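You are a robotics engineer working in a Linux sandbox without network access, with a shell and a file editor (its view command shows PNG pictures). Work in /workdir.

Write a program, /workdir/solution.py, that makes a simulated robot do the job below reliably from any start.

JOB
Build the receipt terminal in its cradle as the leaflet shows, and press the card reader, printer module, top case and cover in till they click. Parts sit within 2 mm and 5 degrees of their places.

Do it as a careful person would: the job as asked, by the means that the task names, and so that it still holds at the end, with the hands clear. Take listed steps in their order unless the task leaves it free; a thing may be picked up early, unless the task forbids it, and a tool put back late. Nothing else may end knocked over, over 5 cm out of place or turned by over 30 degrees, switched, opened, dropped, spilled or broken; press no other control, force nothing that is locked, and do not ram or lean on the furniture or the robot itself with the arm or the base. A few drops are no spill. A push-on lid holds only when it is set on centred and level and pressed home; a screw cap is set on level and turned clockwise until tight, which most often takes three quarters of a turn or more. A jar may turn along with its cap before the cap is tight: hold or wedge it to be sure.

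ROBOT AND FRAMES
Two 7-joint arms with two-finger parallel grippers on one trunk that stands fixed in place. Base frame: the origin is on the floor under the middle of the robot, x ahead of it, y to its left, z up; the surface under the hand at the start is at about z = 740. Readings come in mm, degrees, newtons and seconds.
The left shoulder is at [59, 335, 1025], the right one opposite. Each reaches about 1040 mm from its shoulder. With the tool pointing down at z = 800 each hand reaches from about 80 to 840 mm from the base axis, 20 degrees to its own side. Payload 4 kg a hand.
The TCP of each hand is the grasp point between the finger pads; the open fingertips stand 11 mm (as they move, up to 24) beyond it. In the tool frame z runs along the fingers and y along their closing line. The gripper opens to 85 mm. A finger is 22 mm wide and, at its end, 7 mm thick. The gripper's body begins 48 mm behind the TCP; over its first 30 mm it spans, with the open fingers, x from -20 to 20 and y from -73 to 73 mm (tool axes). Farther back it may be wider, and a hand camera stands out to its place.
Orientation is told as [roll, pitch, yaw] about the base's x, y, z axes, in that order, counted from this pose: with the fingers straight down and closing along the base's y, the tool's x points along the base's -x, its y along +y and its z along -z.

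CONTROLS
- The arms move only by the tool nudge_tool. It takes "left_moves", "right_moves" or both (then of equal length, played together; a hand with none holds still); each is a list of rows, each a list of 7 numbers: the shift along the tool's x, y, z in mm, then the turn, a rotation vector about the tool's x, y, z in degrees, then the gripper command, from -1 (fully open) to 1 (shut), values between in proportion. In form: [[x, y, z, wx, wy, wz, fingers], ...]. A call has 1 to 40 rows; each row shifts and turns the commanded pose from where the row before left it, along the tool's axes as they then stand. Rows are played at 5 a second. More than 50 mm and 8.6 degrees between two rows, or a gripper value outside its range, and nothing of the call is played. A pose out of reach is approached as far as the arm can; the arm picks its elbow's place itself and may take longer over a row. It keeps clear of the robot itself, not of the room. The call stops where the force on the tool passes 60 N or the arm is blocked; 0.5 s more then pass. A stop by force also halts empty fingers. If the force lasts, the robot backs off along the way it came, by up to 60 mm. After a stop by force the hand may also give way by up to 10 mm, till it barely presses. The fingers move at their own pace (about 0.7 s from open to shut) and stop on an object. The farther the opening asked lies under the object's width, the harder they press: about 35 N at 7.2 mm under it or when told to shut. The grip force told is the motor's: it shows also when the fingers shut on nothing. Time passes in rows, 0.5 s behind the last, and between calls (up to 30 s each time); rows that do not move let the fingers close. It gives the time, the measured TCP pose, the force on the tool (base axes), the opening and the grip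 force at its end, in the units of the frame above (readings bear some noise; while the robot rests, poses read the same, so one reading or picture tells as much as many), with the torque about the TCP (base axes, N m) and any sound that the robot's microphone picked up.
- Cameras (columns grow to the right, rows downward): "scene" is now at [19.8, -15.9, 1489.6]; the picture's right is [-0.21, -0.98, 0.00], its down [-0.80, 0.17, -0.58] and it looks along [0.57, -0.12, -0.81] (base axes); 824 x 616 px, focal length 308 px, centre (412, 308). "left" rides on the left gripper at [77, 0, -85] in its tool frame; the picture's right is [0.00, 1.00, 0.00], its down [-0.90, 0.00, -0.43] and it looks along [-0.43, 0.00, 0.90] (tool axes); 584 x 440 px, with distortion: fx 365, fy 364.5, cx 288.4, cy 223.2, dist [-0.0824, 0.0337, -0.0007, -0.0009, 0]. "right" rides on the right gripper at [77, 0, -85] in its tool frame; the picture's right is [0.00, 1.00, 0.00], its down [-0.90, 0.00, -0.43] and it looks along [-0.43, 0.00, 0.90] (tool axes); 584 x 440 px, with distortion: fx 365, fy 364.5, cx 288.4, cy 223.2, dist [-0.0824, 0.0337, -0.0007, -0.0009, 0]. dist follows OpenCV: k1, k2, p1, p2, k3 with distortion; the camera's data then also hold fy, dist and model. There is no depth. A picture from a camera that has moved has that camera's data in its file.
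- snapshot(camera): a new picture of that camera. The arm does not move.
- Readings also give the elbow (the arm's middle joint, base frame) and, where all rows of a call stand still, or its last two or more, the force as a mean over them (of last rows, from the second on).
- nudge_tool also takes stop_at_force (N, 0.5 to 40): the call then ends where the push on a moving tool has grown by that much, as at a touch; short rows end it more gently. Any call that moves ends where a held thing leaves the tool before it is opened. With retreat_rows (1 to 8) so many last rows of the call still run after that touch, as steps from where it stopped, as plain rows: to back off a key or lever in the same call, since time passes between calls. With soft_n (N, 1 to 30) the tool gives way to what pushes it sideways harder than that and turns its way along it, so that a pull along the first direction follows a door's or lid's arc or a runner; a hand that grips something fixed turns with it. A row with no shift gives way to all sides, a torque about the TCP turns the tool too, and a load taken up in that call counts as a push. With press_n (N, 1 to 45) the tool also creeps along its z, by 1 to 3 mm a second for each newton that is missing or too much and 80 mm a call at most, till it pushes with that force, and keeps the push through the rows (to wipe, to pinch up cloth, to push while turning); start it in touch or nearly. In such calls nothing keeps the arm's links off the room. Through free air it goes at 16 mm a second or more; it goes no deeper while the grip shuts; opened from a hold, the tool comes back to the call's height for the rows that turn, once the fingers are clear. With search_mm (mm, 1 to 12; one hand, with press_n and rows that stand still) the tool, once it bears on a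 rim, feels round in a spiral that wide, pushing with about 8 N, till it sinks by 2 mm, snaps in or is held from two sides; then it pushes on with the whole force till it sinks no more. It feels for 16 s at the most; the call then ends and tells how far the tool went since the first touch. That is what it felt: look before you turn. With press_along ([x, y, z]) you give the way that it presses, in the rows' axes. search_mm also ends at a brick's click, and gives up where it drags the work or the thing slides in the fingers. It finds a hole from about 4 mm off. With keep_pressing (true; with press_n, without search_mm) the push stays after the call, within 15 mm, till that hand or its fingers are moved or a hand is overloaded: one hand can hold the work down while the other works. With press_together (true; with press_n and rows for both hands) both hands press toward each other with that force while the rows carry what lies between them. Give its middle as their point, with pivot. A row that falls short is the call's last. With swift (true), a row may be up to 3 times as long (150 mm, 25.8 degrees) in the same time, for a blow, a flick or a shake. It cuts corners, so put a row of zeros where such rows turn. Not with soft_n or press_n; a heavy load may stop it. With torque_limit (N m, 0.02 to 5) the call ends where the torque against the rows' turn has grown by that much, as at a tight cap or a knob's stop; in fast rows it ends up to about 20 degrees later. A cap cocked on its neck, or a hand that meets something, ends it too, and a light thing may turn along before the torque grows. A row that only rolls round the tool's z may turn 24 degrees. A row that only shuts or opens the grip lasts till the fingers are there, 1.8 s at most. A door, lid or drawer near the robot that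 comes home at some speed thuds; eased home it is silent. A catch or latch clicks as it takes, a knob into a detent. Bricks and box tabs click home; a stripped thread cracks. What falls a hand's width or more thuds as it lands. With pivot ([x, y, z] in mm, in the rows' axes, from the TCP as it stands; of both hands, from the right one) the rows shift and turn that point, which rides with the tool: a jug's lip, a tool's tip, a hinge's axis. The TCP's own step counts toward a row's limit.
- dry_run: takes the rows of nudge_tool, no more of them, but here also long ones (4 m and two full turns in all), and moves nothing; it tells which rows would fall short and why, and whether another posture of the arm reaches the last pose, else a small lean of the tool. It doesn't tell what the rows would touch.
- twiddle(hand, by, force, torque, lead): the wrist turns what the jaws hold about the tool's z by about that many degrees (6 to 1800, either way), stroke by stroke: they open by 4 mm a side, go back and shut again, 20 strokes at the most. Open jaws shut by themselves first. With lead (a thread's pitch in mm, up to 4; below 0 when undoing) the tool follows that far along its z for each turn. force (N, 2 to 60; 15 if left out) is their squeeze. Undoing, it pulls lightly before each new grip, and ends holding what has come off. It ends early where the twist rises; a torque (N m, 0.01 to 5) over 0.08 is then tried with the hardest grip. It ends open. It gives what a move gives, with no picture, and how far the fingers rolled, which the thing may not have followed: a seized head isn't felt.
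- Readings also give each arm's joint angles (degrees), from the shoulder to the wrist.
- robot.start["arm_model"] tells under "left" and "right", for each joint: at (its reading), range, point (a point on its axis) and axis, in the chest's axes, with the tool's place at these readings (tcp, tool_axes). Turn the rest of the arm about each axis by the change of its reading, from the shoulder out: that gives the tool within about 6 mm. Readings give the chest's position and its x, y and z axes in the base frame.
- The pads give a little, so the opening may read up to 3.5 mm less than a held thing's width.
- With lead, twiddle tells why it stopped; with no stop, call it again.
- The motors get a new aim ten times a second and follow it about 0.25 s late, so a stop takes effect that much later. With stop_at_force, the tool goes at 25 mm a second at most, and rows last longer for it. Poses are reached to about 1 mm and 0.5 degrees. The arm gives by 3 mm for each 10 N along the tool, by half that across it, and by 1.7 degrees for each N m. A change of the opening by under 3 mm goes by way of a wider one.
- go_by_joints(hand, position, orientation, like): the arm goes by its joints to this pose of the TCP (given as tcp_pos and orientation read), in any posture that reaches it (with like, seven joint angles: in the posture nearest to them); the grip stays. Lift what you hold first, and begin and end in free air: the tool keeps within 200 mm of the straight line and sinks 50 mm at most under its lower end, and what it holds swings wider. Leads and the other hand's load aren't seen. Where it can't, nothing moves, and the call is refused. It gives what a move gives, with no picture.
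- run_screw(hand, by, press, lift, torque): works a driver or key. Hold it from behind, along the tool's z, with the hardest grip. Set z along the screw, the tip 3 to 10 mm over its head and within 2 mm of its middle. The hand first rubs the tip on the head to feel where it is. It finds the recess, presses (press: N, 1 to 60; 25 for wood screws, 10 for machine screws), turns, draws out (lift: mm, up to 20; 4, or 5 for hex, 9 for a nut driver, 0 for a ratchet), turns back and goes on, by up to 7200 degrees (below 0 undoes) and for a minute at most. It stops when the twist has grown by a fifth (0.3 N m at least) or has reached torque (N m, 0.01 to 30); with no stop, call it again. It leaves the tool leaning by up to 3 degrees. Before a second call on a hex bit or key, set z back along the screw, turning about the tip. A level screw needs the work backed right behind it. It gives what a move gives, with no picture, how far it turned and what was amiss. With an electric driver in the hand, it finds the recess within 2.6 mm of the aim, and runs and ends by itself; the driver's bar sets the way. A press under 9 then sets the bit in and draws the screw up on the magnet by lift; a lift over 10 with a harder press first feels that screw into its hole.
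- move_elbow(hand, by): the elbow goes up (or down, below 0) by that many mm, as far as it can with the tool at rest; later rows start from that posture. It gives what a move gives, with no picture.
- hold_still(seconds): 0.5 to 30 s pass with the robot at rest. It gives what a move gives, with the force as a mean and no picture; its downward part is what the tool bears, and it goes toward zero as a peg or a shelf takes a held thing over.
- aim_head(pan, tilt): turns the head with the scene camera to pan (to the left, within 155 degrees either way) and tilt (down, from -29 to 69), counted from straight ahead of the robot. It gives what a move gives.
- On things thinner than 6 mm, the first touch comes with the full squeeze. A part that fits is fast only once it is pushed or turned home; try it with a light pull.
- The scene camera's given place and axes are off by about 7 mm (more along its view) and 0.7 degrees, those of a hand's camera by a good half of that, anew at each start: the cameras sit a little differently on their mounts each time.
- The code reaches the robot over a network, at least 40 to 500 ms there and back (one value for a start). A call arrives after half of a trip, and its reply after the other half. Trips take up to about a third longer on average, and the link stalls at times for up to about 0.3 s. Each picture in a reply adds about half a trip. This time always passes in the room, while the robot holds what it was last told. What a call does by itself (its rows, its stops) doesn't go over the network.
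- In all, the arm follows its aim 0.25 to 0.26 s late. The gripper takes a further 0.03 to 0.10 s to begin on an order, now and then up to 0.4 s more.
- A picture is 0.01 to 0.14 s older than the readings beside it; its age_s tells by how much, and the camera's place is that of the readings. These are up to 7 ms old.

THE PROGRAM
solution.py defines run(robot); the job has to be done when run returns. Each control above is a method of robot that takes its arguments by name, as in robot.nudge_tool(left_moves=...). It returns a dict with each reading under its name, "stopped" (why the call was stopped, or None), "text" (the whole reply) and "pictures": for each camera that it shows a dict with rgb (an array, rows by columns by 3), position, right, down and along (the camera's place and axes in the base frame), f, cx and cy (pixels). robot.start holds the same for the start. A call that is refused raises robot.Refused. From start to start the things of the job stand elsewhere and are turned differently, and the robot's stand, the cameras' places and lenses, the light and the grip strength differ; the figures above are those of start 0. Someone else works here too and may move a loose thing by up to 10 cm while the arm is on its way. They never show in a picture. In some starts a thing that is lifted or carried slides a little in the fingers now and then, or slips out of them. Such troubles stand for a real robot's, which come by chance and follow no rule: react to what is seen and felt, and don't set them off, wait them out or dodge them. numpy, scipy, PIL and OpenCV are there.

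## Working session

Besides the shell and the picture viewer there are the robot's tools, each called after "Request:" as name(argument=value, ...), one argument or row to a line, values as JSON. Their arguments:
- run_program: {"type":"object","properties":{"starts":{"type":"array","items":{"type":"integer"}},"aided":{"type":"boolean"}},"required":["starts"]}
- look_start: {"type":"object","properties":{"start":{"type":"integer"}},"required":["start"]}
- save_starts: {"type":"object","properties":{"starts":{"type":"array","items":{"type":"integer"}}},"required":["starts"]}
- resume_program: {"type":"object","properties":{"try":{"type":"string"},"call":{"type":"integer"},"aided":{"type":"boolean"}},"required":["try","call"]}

Start 0 reads:
t: 0.0
left_tcp_pos: [505.5, 199.5, 1025.3]
left_orientation: [0.0, 0.0, 0.0]
left_force: [-0.1, -0.2, 0.2]
left_wrist_torque: [0.0, -0.02, 0.01]
left_grip_width: 84.9
left_gripper_force: 0.0
left_joint angles: [-7.2, 26.8, -37.0, 81.3, 16.1, 77.3, 149.6]
left_elbow: [243.4, 360.6, 1402.9]
right_tcp_pos: [416.4, -195.2, 1077.4]
right_orientation: [0.1, -0.1, 0.0]
right_force: [-0.4, -0.5, 0.1]
right_wrist_torque: [0.03, 0.0, -0.01]
right_grip_width: 85.0
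right_gripper_force: 0.1
right_joint angles: [-18.7, 15.5, -51.2, 88.8, 12.1, 81.5, 146.7]
right_elbow: [159.7, -374.1, 1429.7]
chest position: [-0.0, -0.0, 1024.9]
chest axes: [[1.0, 0.0004, 0.0], [-0.0004, 1.0, 0.0], [0.0, 0.0, 1.0]]
head pan, tilt: [-11.9, 54.4]
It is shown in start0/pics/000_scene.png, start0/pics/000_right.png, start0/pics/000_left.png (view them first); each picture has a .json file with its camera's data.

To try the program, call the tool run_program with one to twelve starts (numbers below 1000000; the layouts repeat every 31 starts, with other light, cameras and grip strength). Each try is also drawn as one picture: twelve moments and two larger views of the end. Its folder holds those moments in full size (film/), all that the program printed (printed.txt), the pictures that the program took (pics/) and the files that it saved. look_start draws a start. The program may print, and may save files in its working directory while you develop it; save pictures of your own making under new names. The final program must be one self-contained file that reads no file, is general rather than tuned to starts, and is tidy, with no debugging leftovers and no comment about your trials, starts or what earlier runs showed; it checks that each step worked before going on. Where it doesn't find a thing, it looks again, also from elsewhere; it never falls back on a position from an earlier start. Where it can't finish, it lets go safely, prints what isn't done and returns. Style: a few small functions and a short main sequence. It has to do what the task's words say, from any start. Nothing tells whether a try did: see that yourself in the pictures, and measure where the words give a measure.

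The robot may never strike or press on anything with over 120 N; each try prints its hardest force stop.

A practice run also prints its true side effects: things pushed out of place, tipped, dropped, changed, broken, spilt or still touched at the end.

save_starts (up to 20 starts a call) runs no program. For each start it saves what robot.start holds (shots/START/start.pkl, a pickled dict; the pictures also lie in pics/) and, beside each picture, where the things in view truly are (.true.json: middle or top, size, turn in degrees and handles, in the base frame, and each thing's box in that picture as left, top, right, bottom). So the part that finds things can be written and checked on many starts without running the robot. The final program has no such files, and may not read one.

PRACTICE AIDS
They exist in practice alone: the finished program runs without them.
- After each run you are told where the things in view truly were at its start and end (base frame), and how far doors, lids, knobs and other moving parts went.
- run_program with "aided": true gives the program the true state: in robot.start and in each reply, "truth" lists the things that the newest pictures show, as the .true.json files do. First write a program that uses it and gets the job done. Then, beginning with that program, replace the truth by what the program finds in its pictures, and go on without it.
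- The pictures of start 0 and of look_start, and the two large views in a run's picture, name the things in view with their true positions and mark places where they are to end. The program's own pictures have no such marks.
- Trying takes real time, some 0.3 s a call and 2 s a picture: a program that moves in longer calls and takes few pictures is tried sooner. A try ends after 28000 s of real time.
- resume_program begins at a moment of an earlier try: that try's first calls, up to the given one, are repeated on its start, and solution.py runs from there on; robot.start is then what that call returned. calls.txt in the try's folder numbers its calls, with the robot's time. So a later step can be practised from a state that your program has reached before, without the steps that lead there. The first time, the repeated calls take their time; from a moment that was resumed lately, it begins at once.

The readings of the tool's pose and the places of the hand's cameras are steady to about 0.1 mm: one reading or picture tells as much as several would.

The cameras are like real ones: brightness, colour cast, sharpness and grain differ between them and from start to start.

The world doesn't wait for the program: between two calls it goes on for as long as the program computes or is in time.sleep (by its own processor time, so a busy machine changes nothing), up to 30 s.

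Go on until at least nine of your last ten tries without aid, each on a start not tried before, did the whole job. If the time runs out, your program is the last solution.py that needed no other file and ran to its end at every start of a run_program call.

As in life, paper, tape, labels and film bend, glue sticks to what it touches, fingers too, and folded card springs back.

```bash
cd /workdir; ls -laR . | head -50; cat start0/pics/*.json; nproc; free -g; python3 -c "import numpy, scipy, cv2, PIL; print(numpy.__version__, scipy.__version__, cv2.__version__, PIL.__version__)"; python3 --version
```

```text
.:
total 16
drwxr-xr-x  4 agent agent 4096 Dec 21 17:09 .
drwxr-xr-x 22 root  root  4096 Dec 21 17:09 ..
drwxr-xr-x  2 agent agent 4096 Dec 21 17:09 pics
drwxr-xr-x  3 agent agent 4096 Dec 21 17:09 start0

./pics:
total 8
drwxr-xr-x 2 agent agent 4096 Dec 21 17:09 .
drwxr-xr-x 4 agent agent 4096 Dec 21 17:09 ..

./start0:
total 12
drwxr-xr-x 3 agent agent 4096 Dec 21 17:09 .
drwxr-xr-x 4 agent agent 4096 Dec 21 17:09 ..
drwxr-xr-x 2 agent agent 4096 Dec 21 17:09 pics

./start0/pics:
total 1316
drwxr-xr-x 2 agent agent   4096 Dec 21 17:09 .
drwxr-xr-x 3 agent agent   4096 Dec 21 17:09 ..
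-rw-r--r-- 1 agent agent    272 Jan  1  1970 000_left.json
-rw-r--r-- 1 agent agent 327705 Jan  1  1970 000_left.png
-rw-r--r-- 1 agent agent    272 Jan  1  1970 000_right.json
-rw-r--r-- 1 agent agent 331372 Jan  1  1970 000_right.png
-rw-r--r-- 1 agent agent    195 Jan  1  1970 000_scene.json
-rw-r--r-- 1 agent agent 661100 Jan  1  1970 000_scene.png
{"position": [428.5, 199.1, 1111.5], "right": [-0.001, 1.0, 0.0006], "down": [0.9031, 0.0007, 0.4295], "along": [0.4295, 0.0011, -0.9031], "f": 365.0, "cx": 288.4, "cy": 223.2, "fy": 364.5, "dist": [-0.0824, 0.0337, -0.0007, -0.0009, 0], "model": "radial", "age_s": 0.045}{"position": [339.2, -195.9, 1162.3], "right": [-0.0008, 1.0, 0.0016], "down": [0.9026, -0.0, 0.4306], "along": [0.4306, 0.0019, -0.9026], "f": 365.0, "cx": 288.4, "cy": 223.2, "fy": 364.5, "dist": [-0.0824, 0.0337, -0.0007, -0.0009, 0], "model": "radial", "age_s": 0.038}{"position": [19.8, -15.9, 1489.6], "right": [-0.2053, -0.9787, 0.0], "down": [-0.7956, 0.1669, -0.5823], "along": [0.5699, -0.1196, -0.813], "f": 307.5, "cx": 412.0, "cy": 308.0, "age_s": 0.052}2
               total        used        free      shared  buff/cache   available
Mem:               3           0           3           0           0           3
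Swap:              0           0           0
2.3.5 1.16.1 4.12.0 12.3.0
Python 3.13.15
```

View /workdir/start0/pics/000_scene.png

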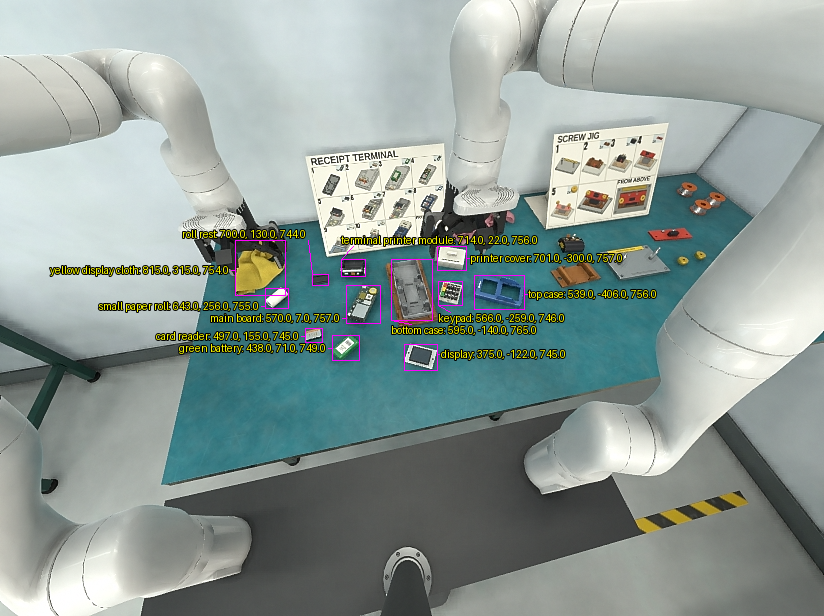

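View /workdir/start0/pics/000_right.png

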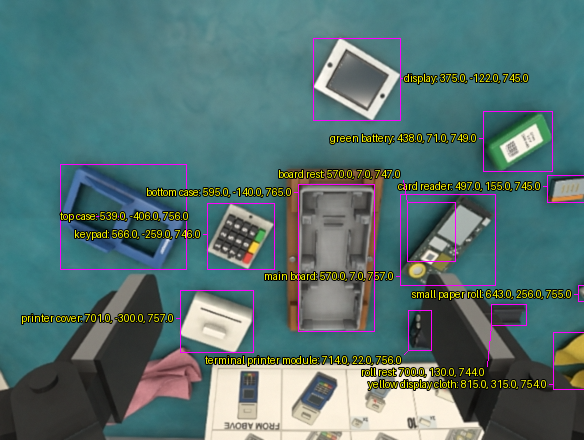

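View /workdir/start0/pics/000_left.png

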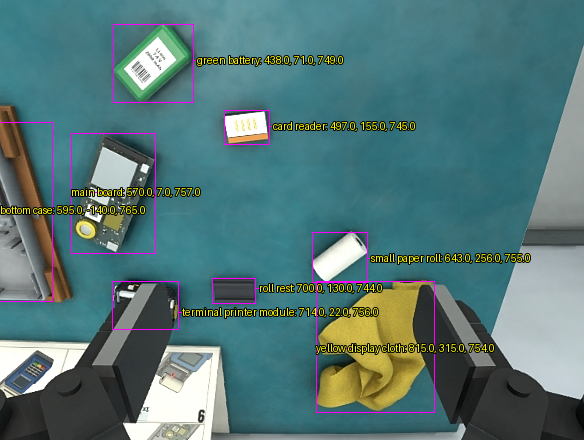

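Request:
save_starts(
  starts=[0,1,2,3,4,5,6,7,8,9,10,11,12,13,14,15,16,17,18,19],
)

```text
shots/0: start.pkl, pics/000_scene.true.json, pics/000_right.true.json, pics/000_left.true.json
shots/1: start.pkl, pics/000_scene.true.json, pics/000_right.true.json, pics/000_left.true.json
shots/2: start.pkl, pics/000_scene.true.json, pics/000_right.true.json, pics/000_left.true.json
shots/3: start.pkl, pics/000_scene.true.json, pics/000_right.true.json, pics/000_left.true.json
shots/4: start.pkl, pics/000_scene.true.json, pics/000_right.true.json, pics/000_left.true.json
shots/5: start.pkl, pics/000_scene.true.json, pics/000_right.true.json, pics/000_left.true.json
shots/6: start.pkl, pics/000_scene.true.json, pics/000_right.true.json, pics/000_left.true.json
shots/7: start.pkl, pics/000_scene.true.json, pics/000_right.true.json, pics/000_left.true.json
shots/8: start.pkl, pics/000_scene.true.json, pics/000_right.true.json, pics/000_left.true.json
shots/9: start.pkl, pics/000_scene.true.json, pics/000_right.true.json, pics/000_left.true.json
shots/10: start.pkl, pics/000_scene.true.json, pics/000_right.true.json, pics/000_left.true.json
shots/11: start.pkl, pics/000_scene.true.json, pics/000_right.true.json, pics/000_left.true.json
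shots/12: start.pkl, pics/000_scene.true.json, pics/000_right.true.json, pics/000_left.true.json
shots/13: start.pkl, pics/000_scene.true.json, pics/000_right.true.json, pics/000_left.true.json
shots/14: start.pkl, pics/000_scene.true.json, pics/000_right.true.json, pics/000_left.true.json
shots/15: start.pkl, pics/000_scene.true.json, pics/000_right.true.json, pics/000_left.true.json
shots/16: start.pkl, pics/000_scene.true.json, pics/000_right.true.json, pics/000_left.true.json
shots/17: start.pkl, pics/000_scene.true.json, pics/000_right.true.json, pics/000_left.true.json
shots/18: start.pkl, pics/000_scene.true.json, pics/000_right.true.json, pics/000_left.true.json
shots/19: start.pkl, pics/000_scene.true.json, pics/000_right.true.json, pics/000_left.true.json
```

Request:
save_starts(
  starts=[20,21,22,23,24,25,26,27,28,29,30,31,32],
)

```text
shots/20: start.pkl, pics/000_scene.true.json, pics/000_right.true.json, pics/000_left.true.json
shots/21: start.pkl, pics/000_scene.true.json, pics/000_right.true.json, pics/000_left.true.json
shots/22: start.pkl, pics/000_scene.true.json, pics/000_right.true.json, pics/000_left.true.json
shots/23: start.pkl, pics/000_scene.true.json, pics/000_right.true.json, pics/000_left.true.json
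shots/24: start.pkl, pics/000_scene.true.json, pics/000_right.true.json, pics/000_left.true.json
shots/25: start.pkl, pics/000_scene.true.json, pics/000_right.true.json, pics/000_left.true.json
shots/26: start.pkl, pics/000_scene.true.json, pics/000_right.true.json, pics/000_left.true.json
shots/27: start.pkl, pics/000_scene.true.json, pics/000_right.true.json, pics/000_left.true.json
shots/28: start.pkl, pics/000_scene.true.json, pics/000_right.true.json, pics/000_left.true.json
shots/29: start.pkl, pics/000_scene.true.json, pics/000_right.true.json, pics/000_left.true.json
shots/30: start.pkl, pics/000_scene.true.json, pics/000_right.true.json, pics/000_left.true.json
shots/31: start.pkl, pics/000_scene.true.json, pics/000_right.true.json, pics/000_left.true.json
shots/32: start.pkl, pics/000_scene.true.json, pics/000_right.true.json, pics/000_left.true.json
```

```bash
cd /workdir; ls -R shots/0; cat shots/0/pics/000_scene.true.json; echo; python3 -c "
import pickle
s=pickle.load(open('shots/0/start.pkl','rb'))
for k,v in s.items():
    if k=='pictures':
        for c,p in v.items(): print(c,{a:(b.shape if hasattr(b,'shape') else b) for a,b in p.items()})
    else: print(k,v)
"
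```

```text
shots/0:
pics
start.pkl

shots/0/pics:
000_left.json
000_left.png
000_left.true.json
000_right.json
000_right.png
000_right.true.json
000_scene.json
000_scene.png
000_scene.true.json
{"time_s": 0.0, "things": [{"name": "green battery", "centre": [438.0, 71.0, 749.0], "size": [38.0, 68.0, 18.0], "yaw": 37.0, "tilt": 0, "foot_top_z": [740.0, 758.0], "box": [332, 335, 359, 360]}, {"name": "main board", "centre": [570.0, 7.0, 757.0], "size": [56.0, 126.0, 6.0], "yaw": -119.0, "tilt": 0, "foot_top_z": [754.0, 760.0], "box": [346, 285, 380, 323]}, {"name": "keypad", "centre": [566.0, -259.0, 746.0], "size": [76.0, 60.0, 13.0], "yaw": 152.0, "tilt": 0, "foot_top_z": [740.0, 753.0], "box": [438, 281, 462, 305]}, {"name": "display", "centre": [375.0, -122.0, 745.0], "size": [76.0, 56.0, 10.0], "yaw": 62.0, "tilt": 0, "foot_top_z": [740.0, 749.0], "box": [404, 344, 437, 370]}, {"name": "small paper roll", "centre": [643.0, 256.0, 755.0], "size": [57.0, 30.0, 30.0], "yaw": -47.0, "tilt": 0, "foot_top_z": [740.0, 770.0], "box": [265, 288, 288, 308]}, {"name": "card reader", "centre": [497.0, 155.0, 745.0], "size": [40.0, 28.0, 9.0], "yaw": 96.0, "tilt": 0, "foot_top_z": [740.0, 749.0], "box": [305, 328, 322, 342]}, {"name": "terminal printer module", "centre": [714.0, 22.0, 756.0], "size": [71.0, 60.0, 32.0], "yaw": -99.0, "tilt": 0, "foot_top_z": [740.0, 772.0], "box": [341, 259, 365, 276]}, {"name": "top case", "centre": [539.0, -406.0, 756.0], "size": [86.0, 139.0, 32.0], "yaw": -30.0, "tilt": 0, "foot_top_z": [740.0, 772.0], "box": [474, 275, 524, 309]}, {"name": "printer cover", "centre": [701.0, -300.0, 757.0], "size": [86.0, 71.0, 35.0], "yaw": -114.0, "tilt": 0, "foot_top_z": [740.0, 775.0], "box": [437, 246, 466, 270]}, {"name": "board rest", "centre": [570.0,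 7.0, 747.0], "size": [100.0, 40.0, 14.0], "yaw": -31.0, "tilt": 0, "foot_top_z": [740.0, 754.0]}, {"name": "roll rest", "centre": [700.0, 130.0, 744.0], "size": [34.0, 50.0, 9.0], "yaw": 0.0, "tilt": 0, "foot_top_z": [740.0, 749.0], "box": [312, 274, 328, 285]}, {"name": "bottom case", "centre": [595.0, -140.0, 765.0], "size": [86.0, 210.0, 34.0], "yaw": -90.0, "tilt": 0, "foot_top_z": [748.0, 782.0], "box": [391, 259, 432, 320]}, {"name": "yellow display cloth", "centre": [815.0, 315.0, 754.0], "corners": [[686.0, 376.0, 741.0], [748.0, 250.0, 750.0], [895.0, 246.0, 745.0], [885.0, 382.0, 741.0]], "top_z": 787.0, "box": [235, 240, 285, 295]}]}
stopped None
text t: 0.0
left_tcp_pos: [505.5, 199.5, 1025.3]
left_orientation: [0.0, 0.0, 0.0]
left_force: [-0.1, -0.2, 0.2]
left_wrist_torque: [0.0, -0.02, 0.01]
left_grip_width: 84.9
left_gripper_force: 0.0
left_joint angles: [-7.2, 26.8, -37.0, 81.3, 16.1, 77.3, 149.6]
left_elbow: [243.4, 360.6, 1402.9]
right_tcp_pos: [416.4, -195.2, 1077.4]
right_orientation: [0.1, -0.1, 0.0]
right_force: [-0.4, -0.5, 0.1]
right_wrist_torque: [0.03, 0.0, -0.01]
right_grip_width: 85.0
right_gripper_force: 0.1
right_joint angles: [-18.7, 15.5, -51.2, 88.8, 12.1, 81.5, 146.7]
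right_elbow: [159.7, -374.1, 1429.7]
chest position: [-0.0, -0.0, 1024.9]
chest axes: [[1.0, 0.0004, 0.0], [-0.0004, 1.0, 0.0], [0.0, 0.0, 1.0]]
head pan, tilt: [-11.9, 54.4]
t 0.0
left_tcp_pos [505.5, 199.5, 1025.3]
left_orientation [0.0, 0.0, 0.0]
left_force [-0.1, -0.2, 0.2]
left_wrist_torque [0.0, -0.02, 0.01]
left_grip_width 84.9
left_gripper_force 0.0
left_joint angles [-7.2, 26.8, -37.0, 81.3, 16.1, 77.3, 149.6]
left_elbow [243.4, 360.6, 1402.9]
right_tcp_pos [416.4, -195.2, 1077.4]
right_orientation [0.1, -0.1, 0.0]
right_force [-0.4, -0.5, 0.1]
right_wrist_torque [0.03, 0.0, -0.01]
right_grip_width 85.0
right_gripper_force 0.1
right_joint angles [-18.7, 15.5, -51.2, 88.8, 12.1, 81.5, 146.7]
right_elbow [159.7, -374.1, 1429.7]
chest position [-0.0, -0.0, 1024.9]
chest axes [[1.0, 0.0004, 0.0], [-0.0004, 1.0, 0.0], [0.0, 0.0, 1.0]]
head pan, tilt [-11.9, 54.4]
scene {'position': (3,), 'right': (3,), 'down': (3,), 'along': (3,), 'f': 307.5, 'cx': 412.0, 'cy': 308.0, 'age_s': 0.052, 'rgb': (616, 824, 3)}
right {'position': (3,), 'right': (3,), 'down': (3,), 'along': (3,), 'f': 365.0, 'cx': 288.4, 'cy': 223.2, 'fy': 364.5, 'dist': (5,), 'model': 'radial', 'age_s': 0.038, 'rgb': (440, 584, 3)}
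left {'position': (3,), 'right': (3,), 'down': (3,), 'along': (3,), 'f': 365.0, 'cx': 288.4, 'cy': 223.2, 'fy': 364.5, 'dist': (5,), 'model': 'radial', 'age_s': 0.045, 'rgb': (440, 584, 3)}
arm_model {'left': {'at': [-7.23, 26.79, -37.02, 81.25, 16.15, 77.28, 149.61], 'range': [[-175.0, 175.0], [-126.0, 126.0], [-175.0, 175.0], [2.0, 145.0], [-175.0, 175.0], [-117.0, 117.0], [-175.0, 175.0]], 'point': [[60.0, 330.0, -128.4], [59.3, 335.3, 0.0], [152.6, 353.6, 187.8], [243.9, 360.0, 377.3], [416.6, 251.8, 333.2], [505.7, 199.4, 309.9], [505.6, 199.2, 142.4]], 'axis': [[0.0, 0.0, -1.0], [-0.1258, 0.9921, 0.0], [0.4472, 0.0567, 0.8926], [0.4328, 0.8597, -0.2714], [0.8417, -0.4932, -0.22], [0.5055, 0.8628, -0.0001], [0.0001, -0.0001, -1.0]], 'slides': [False, False, False, False, False, False, False], 'tcp': [505.6, 199.2, 0.4], 'tool_axes': [[-1.0, -0.0003, -0.0001], [-0.0003, 1.0, -0.0001], [0.0001, -0.0001, -1.0]]}, 'right': {'at': [-18.69, 15.49, -51.19, 88.77, 12.13, 81.48, 146.74], 'range': [[-175.0, 175.0], [-126.0, 126.0], [-175.0, 175.0], [2.0, 145.0], [-175.0, 175.0], [-117.0, 117.0], [-175.0, 175.0]], 'point': [[60.0, -330.0, -128.4], [58.3, -335.1, 0.0], [109.4, -359.1, 202.7], [159.4, -371.8, 406.8], [328.6, -253.4, 377.6], [416.1, -195.8, 362.0], [416.2, -195.5, 194.6]], 'axis': [[0.0, 0.0, 1.0], [0.3205, 0.9472, 0.0], [-0.2529, 0.0856, -0.9637], [-0.5104, 0.8344, 0.2081], [-0.8272, -0.5425, 0.1466], [-0.5484, 0.8362, 0.0002], [-0.0012, -0.001, 1.0]], 'slides': [False, False, False, False, False, False, False], 'tcp': [416.4, -195.3, 52.5], 'tool_axes': [[-1.0, 0.0, -0.0012], [0.0, 1.0, 0.001], [0.0012, 0.001, -1.0]]}}
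```

```bash
cd /workdir; mkdir -p dev v; cat > dev/list.py <<'E'
import json,pickle,numpy as np
for s in range(33):
    T={}
    for c in ['scene','left','right']:
        for t in json.load(open(f'shots/{s}/pics/000_{c}.true.json'))['things']: T[t['name']]=t
    st=pickle.load(open(f'shots/{s}/start.pkl','rb'))
    print('==',s,st['left_tcp_pos'],st['right_tcp_pos'],st['head pan, tilt'], st['chest position'], st['pictures']['scene']['f'], st['pictures']['left']['f'])
    for n,t in T.items():
        print('   ',n,t.get('centre'),t.get('size'),t.get('yaw'),t.get('tilt'),t.get('foot_top_z'))
E
python3 dev/list.py | head -150
```

```text
== 0 [505.5, 199.5, 1025.3] [416.4, -195.2, 1077.4] [-11.9, 54.4] [-0.0, -0.0, 1024.9] 307.5 365.0
    green battery [438.0, 71.0, 749.0] [38.0, 68.0, 18.0] 37.0 0 [740.0, 758.0]
    main board [570.0, 7.0, 757.0] [56.0, 126.0, 6.0] -119.0 0 [754.0, 760.0]
    keypad [566.0, -259.0, 746.0] [76.0, 60.0, 13.0] 152.0 0 [740.0, 753.0]
    display [375.0, -122.0, 745.0] [76.0, 56.0, 10.0] 62.0 0 [740.0, 749.0]
    small paper roll [643.0, 256.0, 755.0] [57.0, 30.0, 30.0] -47.0 0 [740.0, 770.0]
    card reader [497.0, 155.0, 745.0] [40.0, 28.0, 9.0] 96.0 0 [740.0, 749.0]
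    terminal printer module [714.0, 22.0, 756.0] [71.0, 60.0, 32.0] -99.0 0 [740.0, 772.0]
    top case [539.0, -406.0, 756.0] [86.0, 139.0, 32.0] -30.0 0 [740.0, 772.0]
    printer cover [701.0, -300.0, 757.0] [86.0, 71.0, 35.0] -114.0 0 [740.0, 775.0]
    board rest [570.0, 7.0, 747.0] [100.0, 40.0, 14.0] -31.0 0 [740.0, 754.0]
    roll rest [700.0, 130.0, 744.0] [34.0, 50.0, 9.0] 0.0 0 [740.0, 749.0]
    bottom case [595.0, -140.0, 765.0] [86.0, 210.0, 34.0] -90.0 0 [748.0, 782.0]
    yellow display cloth [815.0, 315.0, 754.0] None None None None
== 1 [446.6, 109.7, 1037.2] [499.9, -213.2, 1033.0] [-9.1, 53.4] [0.1, 0.1, 1024.8] 372.9 365.0
    green battery [456.0, -43.0, 749.0] [38.0, 68.0, 18.0] 139.0 0 [740.0, 758.0]
    main board [495.0, 106.0, 757.0] [56.0, 126.0, 6.0] -112.0 0 [754.0, 760.0]
    keypad [463.0, -245.0, 746.0] [76.0, 60.0, 13.0] 124.0 0 [740.0, 753.0]
    display [624.0, -226.0, 745.0] [76.0, 56.0, 10.0] 108.0 0 [740.0, 749.0]
    small paper roll [638.0, 1.0, 755.0] [57.0, 30.0, 30.0] 170.0 0 [740.0, 770.0]
    card reader [779.0, 21.0, 745.0] [40.0, 28.0, 9.0] -33.0 0 [740.0, 749.0]
    terminal printer module [633.0, 261.0, 756.0] [71.0, 60.0, 32.0] 28.0 0 [740.0, 772.0]
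    top case [640.0, -374.0, 756.0] [86.0, 139.0, 32.0] 106.0 0 [740.0, 772.0]
    printer cover [738.0, -212.0, 757.0] [86.0, 71.0, 35.0] -85.0 0 [740.0, 775.0]
    board rest [495.0, 106.0, 747.0] [100.0, 40.0, 14.0] -24.0 0 [740.0, 754.0]
    bottom case [645.0, -90.0, 765.0] [86.0, 210.0, 34.0] -90.0 0 [748.0, 782.0]
    roll rest [750.0, 180.0, 744.0] [34.0, 50.0, 9.0] 0.0 0 [740.0, 749.0]
== 2 [501.6, 209.0, 1003.7] [442.1, -126.3, 1052.7] [-7.5, 52.7] [-0.1, 0.1, 1024.9] 349.9 365.0
    green battery [387.0, 108.0, 749.0] [38.0, 68.0, 18.0] -121.0 0 [740.0, 758.0]
    main board [567.0, 237.0, 757.0] [56.0, 126.0, 6.0] -81.0 0 [754.0, 760.0]
    keypad [727.0, -230.0, 746.0] [76.0, 60.0, 13.0] -4.0 0 [740.0, 753.0]
    display [557.0, -64.0, 745.0] [76.0, 56.0, 10.0] -17.0 0 [740.0, 749.0]
    small paper roll [683.0, 265.0, 755.0] [57.0, 30.0, 30.0] -117.0 0 [740.0, 770.0]
    card reader [641.0, 159.0, 745.0] [40.0, 28.0, 9.0] -84.0 0 [740.0, 749.0]
    terminal printer module [771.0, 219.0, 756.0] [71.0, 60.0, 32.0] 138.0 0 [740.0, 772.0]
    top case [449.0, -220.0, 756.0] [86.0, 139.0, 32.0] 139.0 0 [740.0, 772.0]
    printer cover [677.0, -81.0, 757.0] [86.0, 71.0, 35.0] -99.0 0 [740.0, 775.0]
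    board rest [567.0, 237.0, 747.0] [100.0, 40.0, 14.0] 7.0 0 [740.0, 754.0]
    bottom case [645.0, 60.0, 765.0] [86.0, 210.0, 34.0] -90.0 0 [748.0, 782.0]
    roll rest [750.0, 330.0, 744.0] [34.0, 50.0, 9.0] 0.0 0 [740.0, 749.0]
== 3 [525.2, 140.1, 1017.5] [472.9, -268.2, 1027.5] [-17.0, 55.1] [-0.1, -0.1, 1024.9] 335.0 365.0
    green battery [420.0, 70.0, 749.0] [38.0, 68.0, 18.0] 24.0 0 [740.0, 758.0]
    main board [550.0, 90.0, 757.0] [56.0, 126.0, 6.0] -84.0 0 [754.0, 760.0]
    keypad [379.0, -149.0, 746.0] [76.0, 60.0, 13.0] 19.0 0 [740.0, 753.0]
    display [557.0, -235.0, 745.0] [76.0, 56.0, 10.0] -75.0 0 [740.0, 749.0]
    small paper roll [716.0, 68.0, 755.0] [57.0, 30.0, 30.0] 41.0 0 [740.0, 770.0]
    card reader [751.0, -183.0, 745.0] [40.0, 28.0, 9.0] -22.0 0 [740.0, 749.0]
    terminal printer module [414.0, -47.0, 756.0] [71.0, 60.0, 32.0] -126.0 0 [740.0, 772.0]
    top case [457.0, -357.0, 756.0] [86.0, 139.0, 32.0] -103.0 0 [740.0, 772.0]
    printer cover [654.0, -322.0, 757.0] [86.0, 71.0, 35.0] -101.0 0 [740.0, 775.0]
    board rest [550.0, 90.0, 747.0] [100.0, 40.0, 14.0] 4.0 0 [740.0, 754.0]
    roll rest [700.0, 180.0, 744.0] [34.0, 50.0, 9.0] 0.0 0 [740.0, 749.0]
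    bottom case [595.0, -90.0, 765.0] [86.0, 210.0, 34.0] -90.0 0 [748.0, 782.0]
== 4 [538.7, 321.1, 1003.1] [433.8, -152.8, 1091.6] [-2.4, 54.4] [-0.1, -0.1, 1024.8] 367.9 365.0
    green battery [566.0, 149.0, 749.0] [38.0, 68.0, 18.0] 110.0 0 [740.0, 758.0]
    main board [616.0, 233.0, 757.0] [56.0, 126.0, 6.0] -87.0 0 [754.0, 760.0]
    keypad [650.0, -148.0, 746.0] [76.0, 60.0, 13.0] -97.0 0 [740.0, 753.0]
    display [476.0, 31.0, 745.0] [76.0, 56.0, 10.0] -178.0 0 [740.0, 749.0]
    small paper roll [743.0, 359.0, 755.0] [57.0, 30.0, 30.0] 56.0 0 [740.0, 770.0]
    card reader [511.0, 259.0, 745.0] [40.0, 28.0, 9.0] 37.0 0 [740.0, 749.0]
    terminal printer module [774.0, 133.0, 756.0] [71.0, 60.0, 32.0] -166.0 0 [740.0, 772.0]
    top case [449.0, -126.0, 756.0] [86.0, 139.0, 32.0] 98.0 0 [740.0, 772.0]
    printer cover [760.0, -132.0, 757.0] [86.0, 71.0, 35.0] 61.0 0 [740.0, 775.0]
    board rest [616.0, 233.0, 747.0] [100.0, 40.0, 14.0] 1.0 0 [740.0, 754.0]
    roll rest [750.0, 280.0, 744.0] [34.0, 50.0, 9.0] 0.0 0 [740.0, 749.0]
    bottom case [645.0, 10.0, 765.0] [86.0, 210.0, 34.0] -90.0 0 [748.0, 782.0]
    yellow display cloth [866.0, 465.0, 754.0] None None None None
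== 5 [453.0, 78.5, 1070.3] [458.2, -292.4, 1037.1] [-15.2, 54.4] [-0.2, 0.0, 1024.8] 321.5 365.0
    green battery [369.0, -71.0, 749.0] [38.0, 68.0, 18.0] 161.0 0 [740.0, 758.0]
    main board [537.0, 56.0, 757.0] [56.0, 126.0, 6.0] -123.0 0 [754.0, 760.0]
    keypad [584.0, -214.0, 746.0] [76.0, 60.0, 13.0] 85.0 0 [740.0, 753.0]
    display [417.0, -284.0, 745.0] [76.0, 56.0, 10.0] -168.0 0 [740.0, 749.0]
    small paper roll [861.0, 178.0, 755.0] [57.0, 30.0, 30.0] -141.0 0 [740.0, 770.0]
    card reader [698.0, 78.0, 745.0] [40.0, 28.0, 9.0] 63.0 0 [740.0, 749.0]
    terminal printer module [707.0, -196.0, 756.0] [71.0, 60.0, 32.0] 117.0 0 [740.0, 772.0]
    top case [549.0, -468.0, 756.0] [86.0, 139.0, 32.0] -104.0 0 [740.0, 772.0]
    printer cover [699.0, -338.0, 757.0] [86.0, 71.0, 35.0] 61.0 0 [740.0, 775.0]
    board rest [537.0, 56.0, 747.0] [100.0, 40.0, 14.0] -35.0 0 [740.0, 754.0]
    bottom case [595.0, -90.0, 765.0] [86.0, 210.0, 34.0] -90.0 0 [748.0, 782.0]
    roll rest [700.0, 180.0, 744.0] [34.0, 50.0, 9.0] 0.0 0 [740.0, 749.0]
== 6 [498.7, 315.8, 1045.5] [518.4, -162.5, 1023.5] [0.4, 42.3] [0.2, -0.0, 1024.9] 410.5 365.0
    green battery [599.0, 402.0, 749.0] [38.0, 68.0, 18.0] -158.0 0 [740.0, 758.0]
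    main board [559.0, 290.0, 757.0] [56.0, 126.0, 6.0] -77.0 0 [754.0, 760.0]
    keypad [518.0, -166.0, 746.0] [76.0, 60.0, 13.0] 133.0 0 [740.0, 753.0]
    display [683.0, -70.0, 745.0] [76.0, 56.0, 10.0] -123.0 0 [740.0, 749.0]
    small paper roll [522.0, 128.0, 755.0] [57.0, 30.0, 30.0] -168.0 0 [740.0, 770.0]
    card reader [495.0, 29.0, 745.0] [40.0, 28.0, 9.0] -5.0 0 [740.0, 749.0]
    terminal printer module [714.0, 321.0, 756.0] [71.0, 60.0, 32.0] 1.0 0 [740.0, 772.0]
    top case [791.0, -284.0, 756.0] [86.0, 139.0, 32.0] 132.0 0 [740.0, 772.0]
    printer cover [797.0, -73.0, 757.0] [86.0, 71.0, 35.0] 72.0 0 [740.0, 775.0]
    bottom case [695.0, 60.0, 765.0] [86.0, 210.0, 34.0] -90.0 0 [748.0, 782.0]
    roll rest [800.0, 330.0, 744.0] [34.0, 50.0, 9.0] 0.0 0 [740.0, 749.0]
    module nest [655.0, -475.0, 750.0] [140.0, 70.0, 21.0] -86.0 0 [740.0, 761.0]
== 7 [518.3, 162.8, 1037.5] [516.2, -264.7, 1017.1] [-7.9, 50.7] [0.0, -0.1, 1024.6] 335.9 365.0
    green battery [406.0, -89.0, 749.0] [38.0, 68.0, 18.0] 37.0 0 [740.0, 758.0]
    main board [643.0, 130.0, 757.0] [56.0, 126.0, 6.0] -83.0 0 [754.0, 760.0]
    keypad [677.0, -284.0, 746.0] [76.0, 60.0, 13.0] -175.0 0 [740.0, 753.0]
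    display [605.0, -139.0, 745.0] [76.0, 56.0, 10.0] -78.0 0 [740.0, 749.0]
    small paper roll [515.0, 222.0, 755.0] [57.0, 30.0, 30.0] 175.0 0 [740.0, 770.0]
    card reader [616.0, 257.0, 745.0] [40.0, 28.0, 9.0] 44.0 0 [740.0, 749.0]
    terminal printer module [819.0, 282.0, 756.0] [71.0, 60.0, 32.0] -103.0 0 [740.0, 772.0]
    top case [528.0, -305.0, 756.0] [86.0, 139.0, 32.0] -166.0 0 [740.0, 772.0]
    printer cover [710.0, -152.0, 757.0] [86.0, 71.0, 35.0] -4.0 0 [740.0, 775.0]
    bottom case [595.0, 10.0, 765.0] [86.0, 210.0, 34.0] -90.0 0 [748.0, 782.0]
    roll rest [700.0, 280.0, 744.0] [34.0, 50.0, 9.0] 0.0 0 [740.0, 749.0]
    module nest [555.0, -525.0, 750.0] [140.0, 70.0, 21.0] -86.0 0 [740.0, 761.0]
    pink display cloth [844.0, -312.0, 760.0] None None None None
    bare printer module [678.0, -570.0, 756.0] [71.0, 62.0, 32.0] 82.0 180 [740.0, 772.0]
    terminal leaflet [889.0, 10.0, 873.0] [420.0, 193.0, 265.0] -90.0 0 [740.0, 1005.0]
== 8 [479.7, 255.7, 1034.9] [513.6, -177.1, 990.4] [-21.9, 60.5] [0.0, -0.1, 1025.0] 390.0 365.0
    green battery [398.0, 133.0, 749.0] [38.0, 68.0, 18.0] 166.0 0 [740.0, 758.0]
    main board [515.0, 117.0, 757.0] [56.0, 126.0, 6.0] -87.0 0 [754.0, 760.0]
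    keypad [393.0, -100.0, 746.0] [76.0, 60.0, 13.0] -66.0 0 [740.0, 753.0]
    display [438.0, -259.0, 745.0] [76.0, 56.0, 10.0] -74.0 0 [740.0, 749.0]
    small paper roll [545.0, 193.0, 755.0] [57.0, 30.0, 30.0] 92.0 0 [740.0, 770.0]
    card reader [582.0, 49.0, 745.0] [40.0, 28.0, 9.0] -169.0 0 [740.0, 749.0]
    terminal printer module [691.0, 76.0, 756.0] [71.0, 60.0, 32.0] 173.0 0 [740.0, 772.0]
    top case [598.0, -382.0, 756.0] [86.0, 139.0, 32.0] -141.0 0 [740.0, 772.0]
    printer cover [575.0, -233.0, 757.0] [86.0, 71.0, 35.0] 165.0 0 [740.0, 775.0]
    bottom case [595.0, -90.0, 765.0] [86.0, 210.0, 34.0] -90.0 0 [748.0, 782.0]
    board rest [515.0, 117.0, 747.0] [100.0, 40.0, 14.0] 1.0 0 [740.0, 754.0]
    roll rest [700.0, 180.0, 744.0] [34.0, 50.0, 9.0] 0.0 0 [740.0, 749.0]
    terminal leaflet [889.0, -90.0, 873.0] [420.0, 193.0, 265.0] -90.0 0 [740.0, 1005.0]
== 9 [532.6, 265.5, 995.9] [474.9, -264.2, 1068.3] [-15.1, 62.8] [0.0, -0.0, 1024.9] 357.1 365.0
    green battery [447.0, 181.0, 749.0] [38.0, 68.0, 18.0] -110.0 0 [740.0, 758.0]
    main board [572.0, 114.0, 757.0] [56.0, 126.0, 6.0] -92.0 0 [754.0, 760.0]
    keypad [402.0, -235.0, 746.0] [76.0, 60.0, 13.0] -119.0 0 [740.0, 753.0]
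    display [510.0, -361.0, 745.0] [76.0, 56.0, 10.0] 148.0 0 [740.0, 749.0]
    small paper roll [552.0, 239.0, 755.0] [57.0, 30.0, 30.0] -57.0 0 [740.0, 770.0]
    card reader [430.0, 51.0, 745.0] [40.0, 28.0, 9.0] 161.0 0 [740.0, 749.0]
    terminal printer module [669.0, 17.0, 756.0] [71.0, 60.0, 32.0] -40.0 0 [740.0, 772.0]
    top case [648.0, -370.0, 756.0] [86.0, 139.0, 32.0] -169.0 0 [740.0, 772.0]
    printer cover [689.0, -220.0, 757.0] [86.0, 71.0, 35.0] -159.0 0 [740.0, 775.0]
    board rest [572.0, 114.0, 747.0] [100.0, 40.0, 14.0] -4.0 0 [740.0, 754.0]
    roll rest [700.0, 180.0, 744.0] [34.0, 50.0, 9.0] 0.0 0 [740.0, 749.0]
    bottom case [595.0, -90.0, 765.0] [86.0, 210.0, 34.0] -90.0 0 [748.0, 782.0]
    yellow display cloth [815.0, 365.0, 754.0] None None None None
== 10 [510.6, 185.8, 1014.3] [494.7, -224.7, 1035.3] [-14.3, 53.6] [-0.0, -0.0, 1024.8] 332.9 365.0
    green battery [387.0, -87.0, 749.0] [38.0, 68.0, 18.0] -58.0 0 [740.0, 758.0]
    main board [584.0, 76.0, 757.0] [56.0, 126.0, 6.0] -64.0 0 [754.0, 760.0]
    keypad [418.0, -202.0, 746.0] [76.0, 60.0, 13.0] -170.0 0 [740.0, 753.0]
    display [653.0, -299.0, 745.0] [76.0, 56.0, 10.0] -143.0 0 [740.0, 749.0]
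    small paper roll [734.0, 203.0, 755.0] [57.0, 30.0, 30.0] -85.0 0 [740.0, 770.0]
    card reader [522.0, -252.0, 745.0] [40.0, 28.0, 9.0] 75.0 0 [740.0, 749.0]
    terminal printer module [730.0, 38.0, 756.0] [71.0, 60.0, 32.0] -112.0 0 [740.0, 772.0]
    top case [518.0, -435.0, 756.0] [86.0, 139.0, 32.0] 71.0 0 [740.0, 772.0]
    printer cover [775.0, -275.0, 757.0] [86.0, 71.0, 35.0] -87.0 0 [740.0, 775.0]
    bottom case [645.0, -140.0, 765.0] [86.0, 210.0, 34.0] -90.0 0 [748.0, 782.0]
    roll rest [750.0, 130.0, 744.0] [34.0, 50.0, 9.0] 0.0 0 [740.0, 749.0]
== 11 [452.0, 301.5, 1035.5] [534.8, -94.2, 1002.2] [3.1, 56.4] [-0.0, 0.1, 1024.8] 390.4 365.0Traceback (most recent call last):
  File "/workdir/dev/list.py", line 9, in <module>
    print('   ',n,t.get('centre'),t.get('size'),t.get('yaw'),t.get('tilt'),t.get('foot_top_z'))
    ~~~~~^^^^^^^^^^^^^^^^^^^^^^^^^^^^^^^^^^^^^^^^^^^^^^^^^^^^^^^^^^^^^^^^^^^^^^^^^^^^^^^^^^^^^^
BrokenPipeError: [Errno 32] Broken pipe
```

```bash
cd /workdir; cat > dev/mont.py <<'E'
import sys
from PIL import Image
def mont(files,out,cols,scale=1.0,crop=None):
    ims=[Image.open(f).convert('RGB') for f in files]
    if crop: ims=[i.crop(crop) for i in ims]
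    if scale!=1: ims=[i.resize((int(i.width*scale),int(i.height*scale)),Image.LANCZOS) for i in ims]
    w=max(i.width for i in ims);h=max(i.height for i in ims)
    rows=(len(ims)+cols-1)//cols
    M=Image.new('RGB',(w*cols,h*rows))
    for k,i in enumerate(ims): M.paste(i,((k%cols)*w,(k//cols)*h))
    M.save(out)
if __name__=='__main__':
    mont(sys.argv[4:],sys.argv[1],int(sys.argv[2]),float(sys.argv[3]))
E
python3 -c "
import sys; sys.path.insert(0,'dev')
from mont import mont
mont([f'shots/{s}/pics/000_scene.png' for s in range(1,7)],'v/a.png',2,1.2,(100,80,760,480))"
```

```text
(no output)
```

View /workdir/v/a.png

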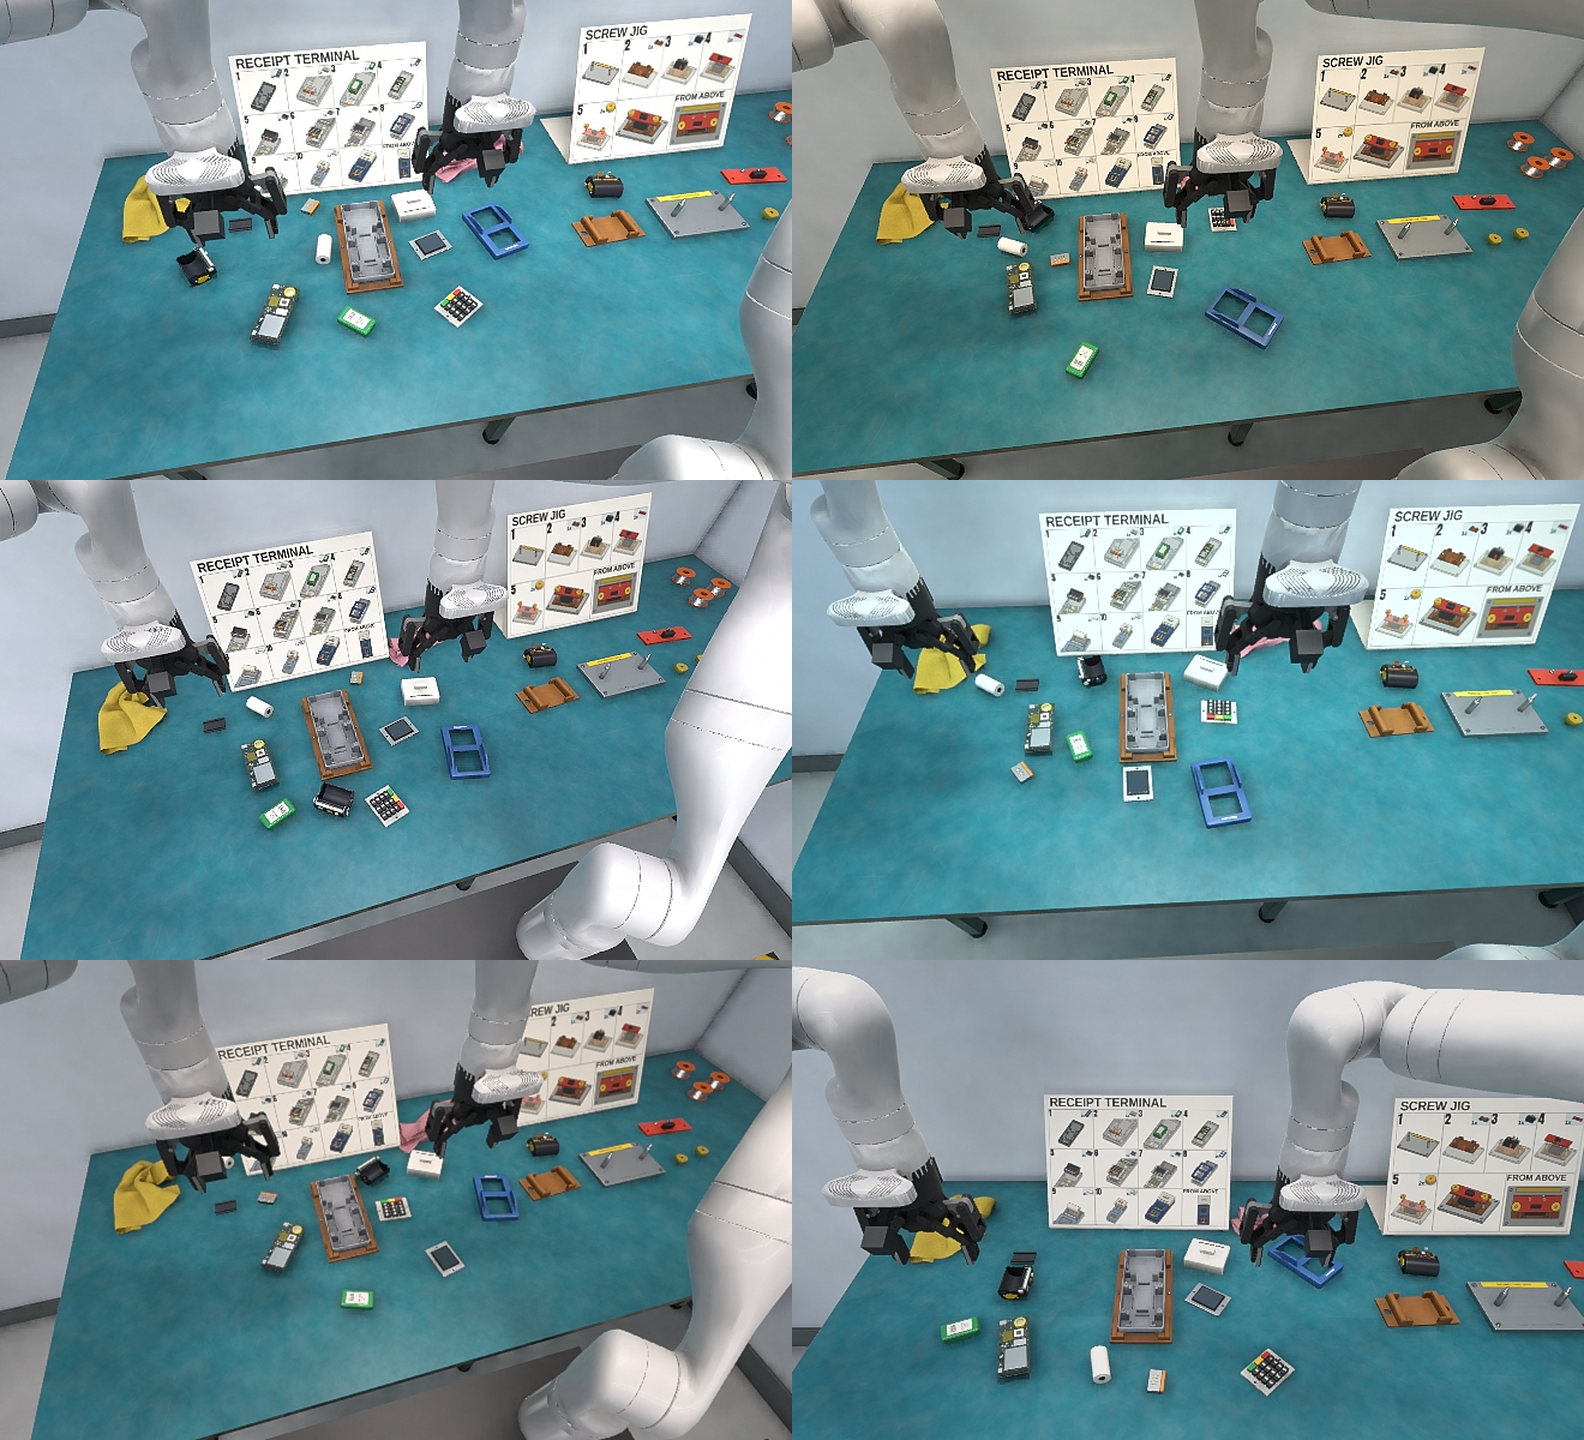

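```bash
cd /workdir; cat > dev/base.py <<'E'
import numpy as np, cv2, pickle, time
from scipy.spatial.transform import Rotation as Rot
R0=np.diag([-1.,1,-1])
def ori2R(o): return Rot.from_euler('xyz',o,degrees=True).as_matrix()@R0
def R2ori(R): return Rot.from_matrix(R@R0.T).as_euler('xyz',degrees=True)
class Arm:
    def __init__(s,robot,side):
        s.robot=robot; s.side=side; s.grip=-1.; s.read(robot.start)
    def read(s,r):
        s.r=r; s.p=np.array(r[s.side+'_tcp_pos'],float); s.R=ori2R(r[s.side+'_orientation'])
        return r
    def rows(s,p,R,step=45.,turn=8.,p0=None,Rs=None,grip=None):
        p0=s.p if p0 is None else p0; Rs=s.R if Rs is None else Rs
        grip=s.grip if grip is None else grip
        rv=Rot.from_matrix(Rs.T@R).as_rotvec(degrees=True)
        n=int(max(1,np.ceil(np.linalg.norm(p-p0)/step),np.ceil(np.linalg.norm(rv)/turn)))
        out=[];Rc=Rs
        for i in range(n):
            out.append([*(Rc.T@(p-p0)/n),*(rv/n),grip]); Rc=Rc@Rot.from_rotvec(rv/n,degrees=True).as_matrix()
        return [[float(v) for v in r] for r in out]
    def play(s,rows,**k):
        return s.read(s.robot.nudge_tool(**{s.side+'_moves':rows},**k))
    def go(s,p,R=None,step=45.,turn=8.,**k):
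        R=s.R if R is None else R
        p=np.array(p,float)
        r=s.play(s.rows(p,R,step,turn),**k)
        print(s.side,'go',p.round(1),R2ori(R).round(1),'->',s.p,r[s.side+'_orientation'],r['stopped'],'t',r['t'],r[s.side+'_joint angles'],list(r.get('pictures',{})))
        return r
E
cat dev/base.py > solution.py; cat >> solution.py <<'E'
def run(robot):
    L=Arm(robot,'left');R=Arm(robot,'right')
    print([m for m in dir(robot) if not m.startswith('_')])
    r=R.go([420,-300,1080]); print(r['text'])
    r=L.go([600,100,1000],ori2R([0,-45,0])); print(r['text'])
    for y in (0,-140,-280):
        for z in (960,860):
            if y==-280 and z==960: R.go([420,-450,1080])
            L.go([700,y*0.7-42,z],ori2R([0,-45,0]))
            r=robot.snapshot(camera='left'); 
    print(r['text'])
E
```

```text
(no output)
```

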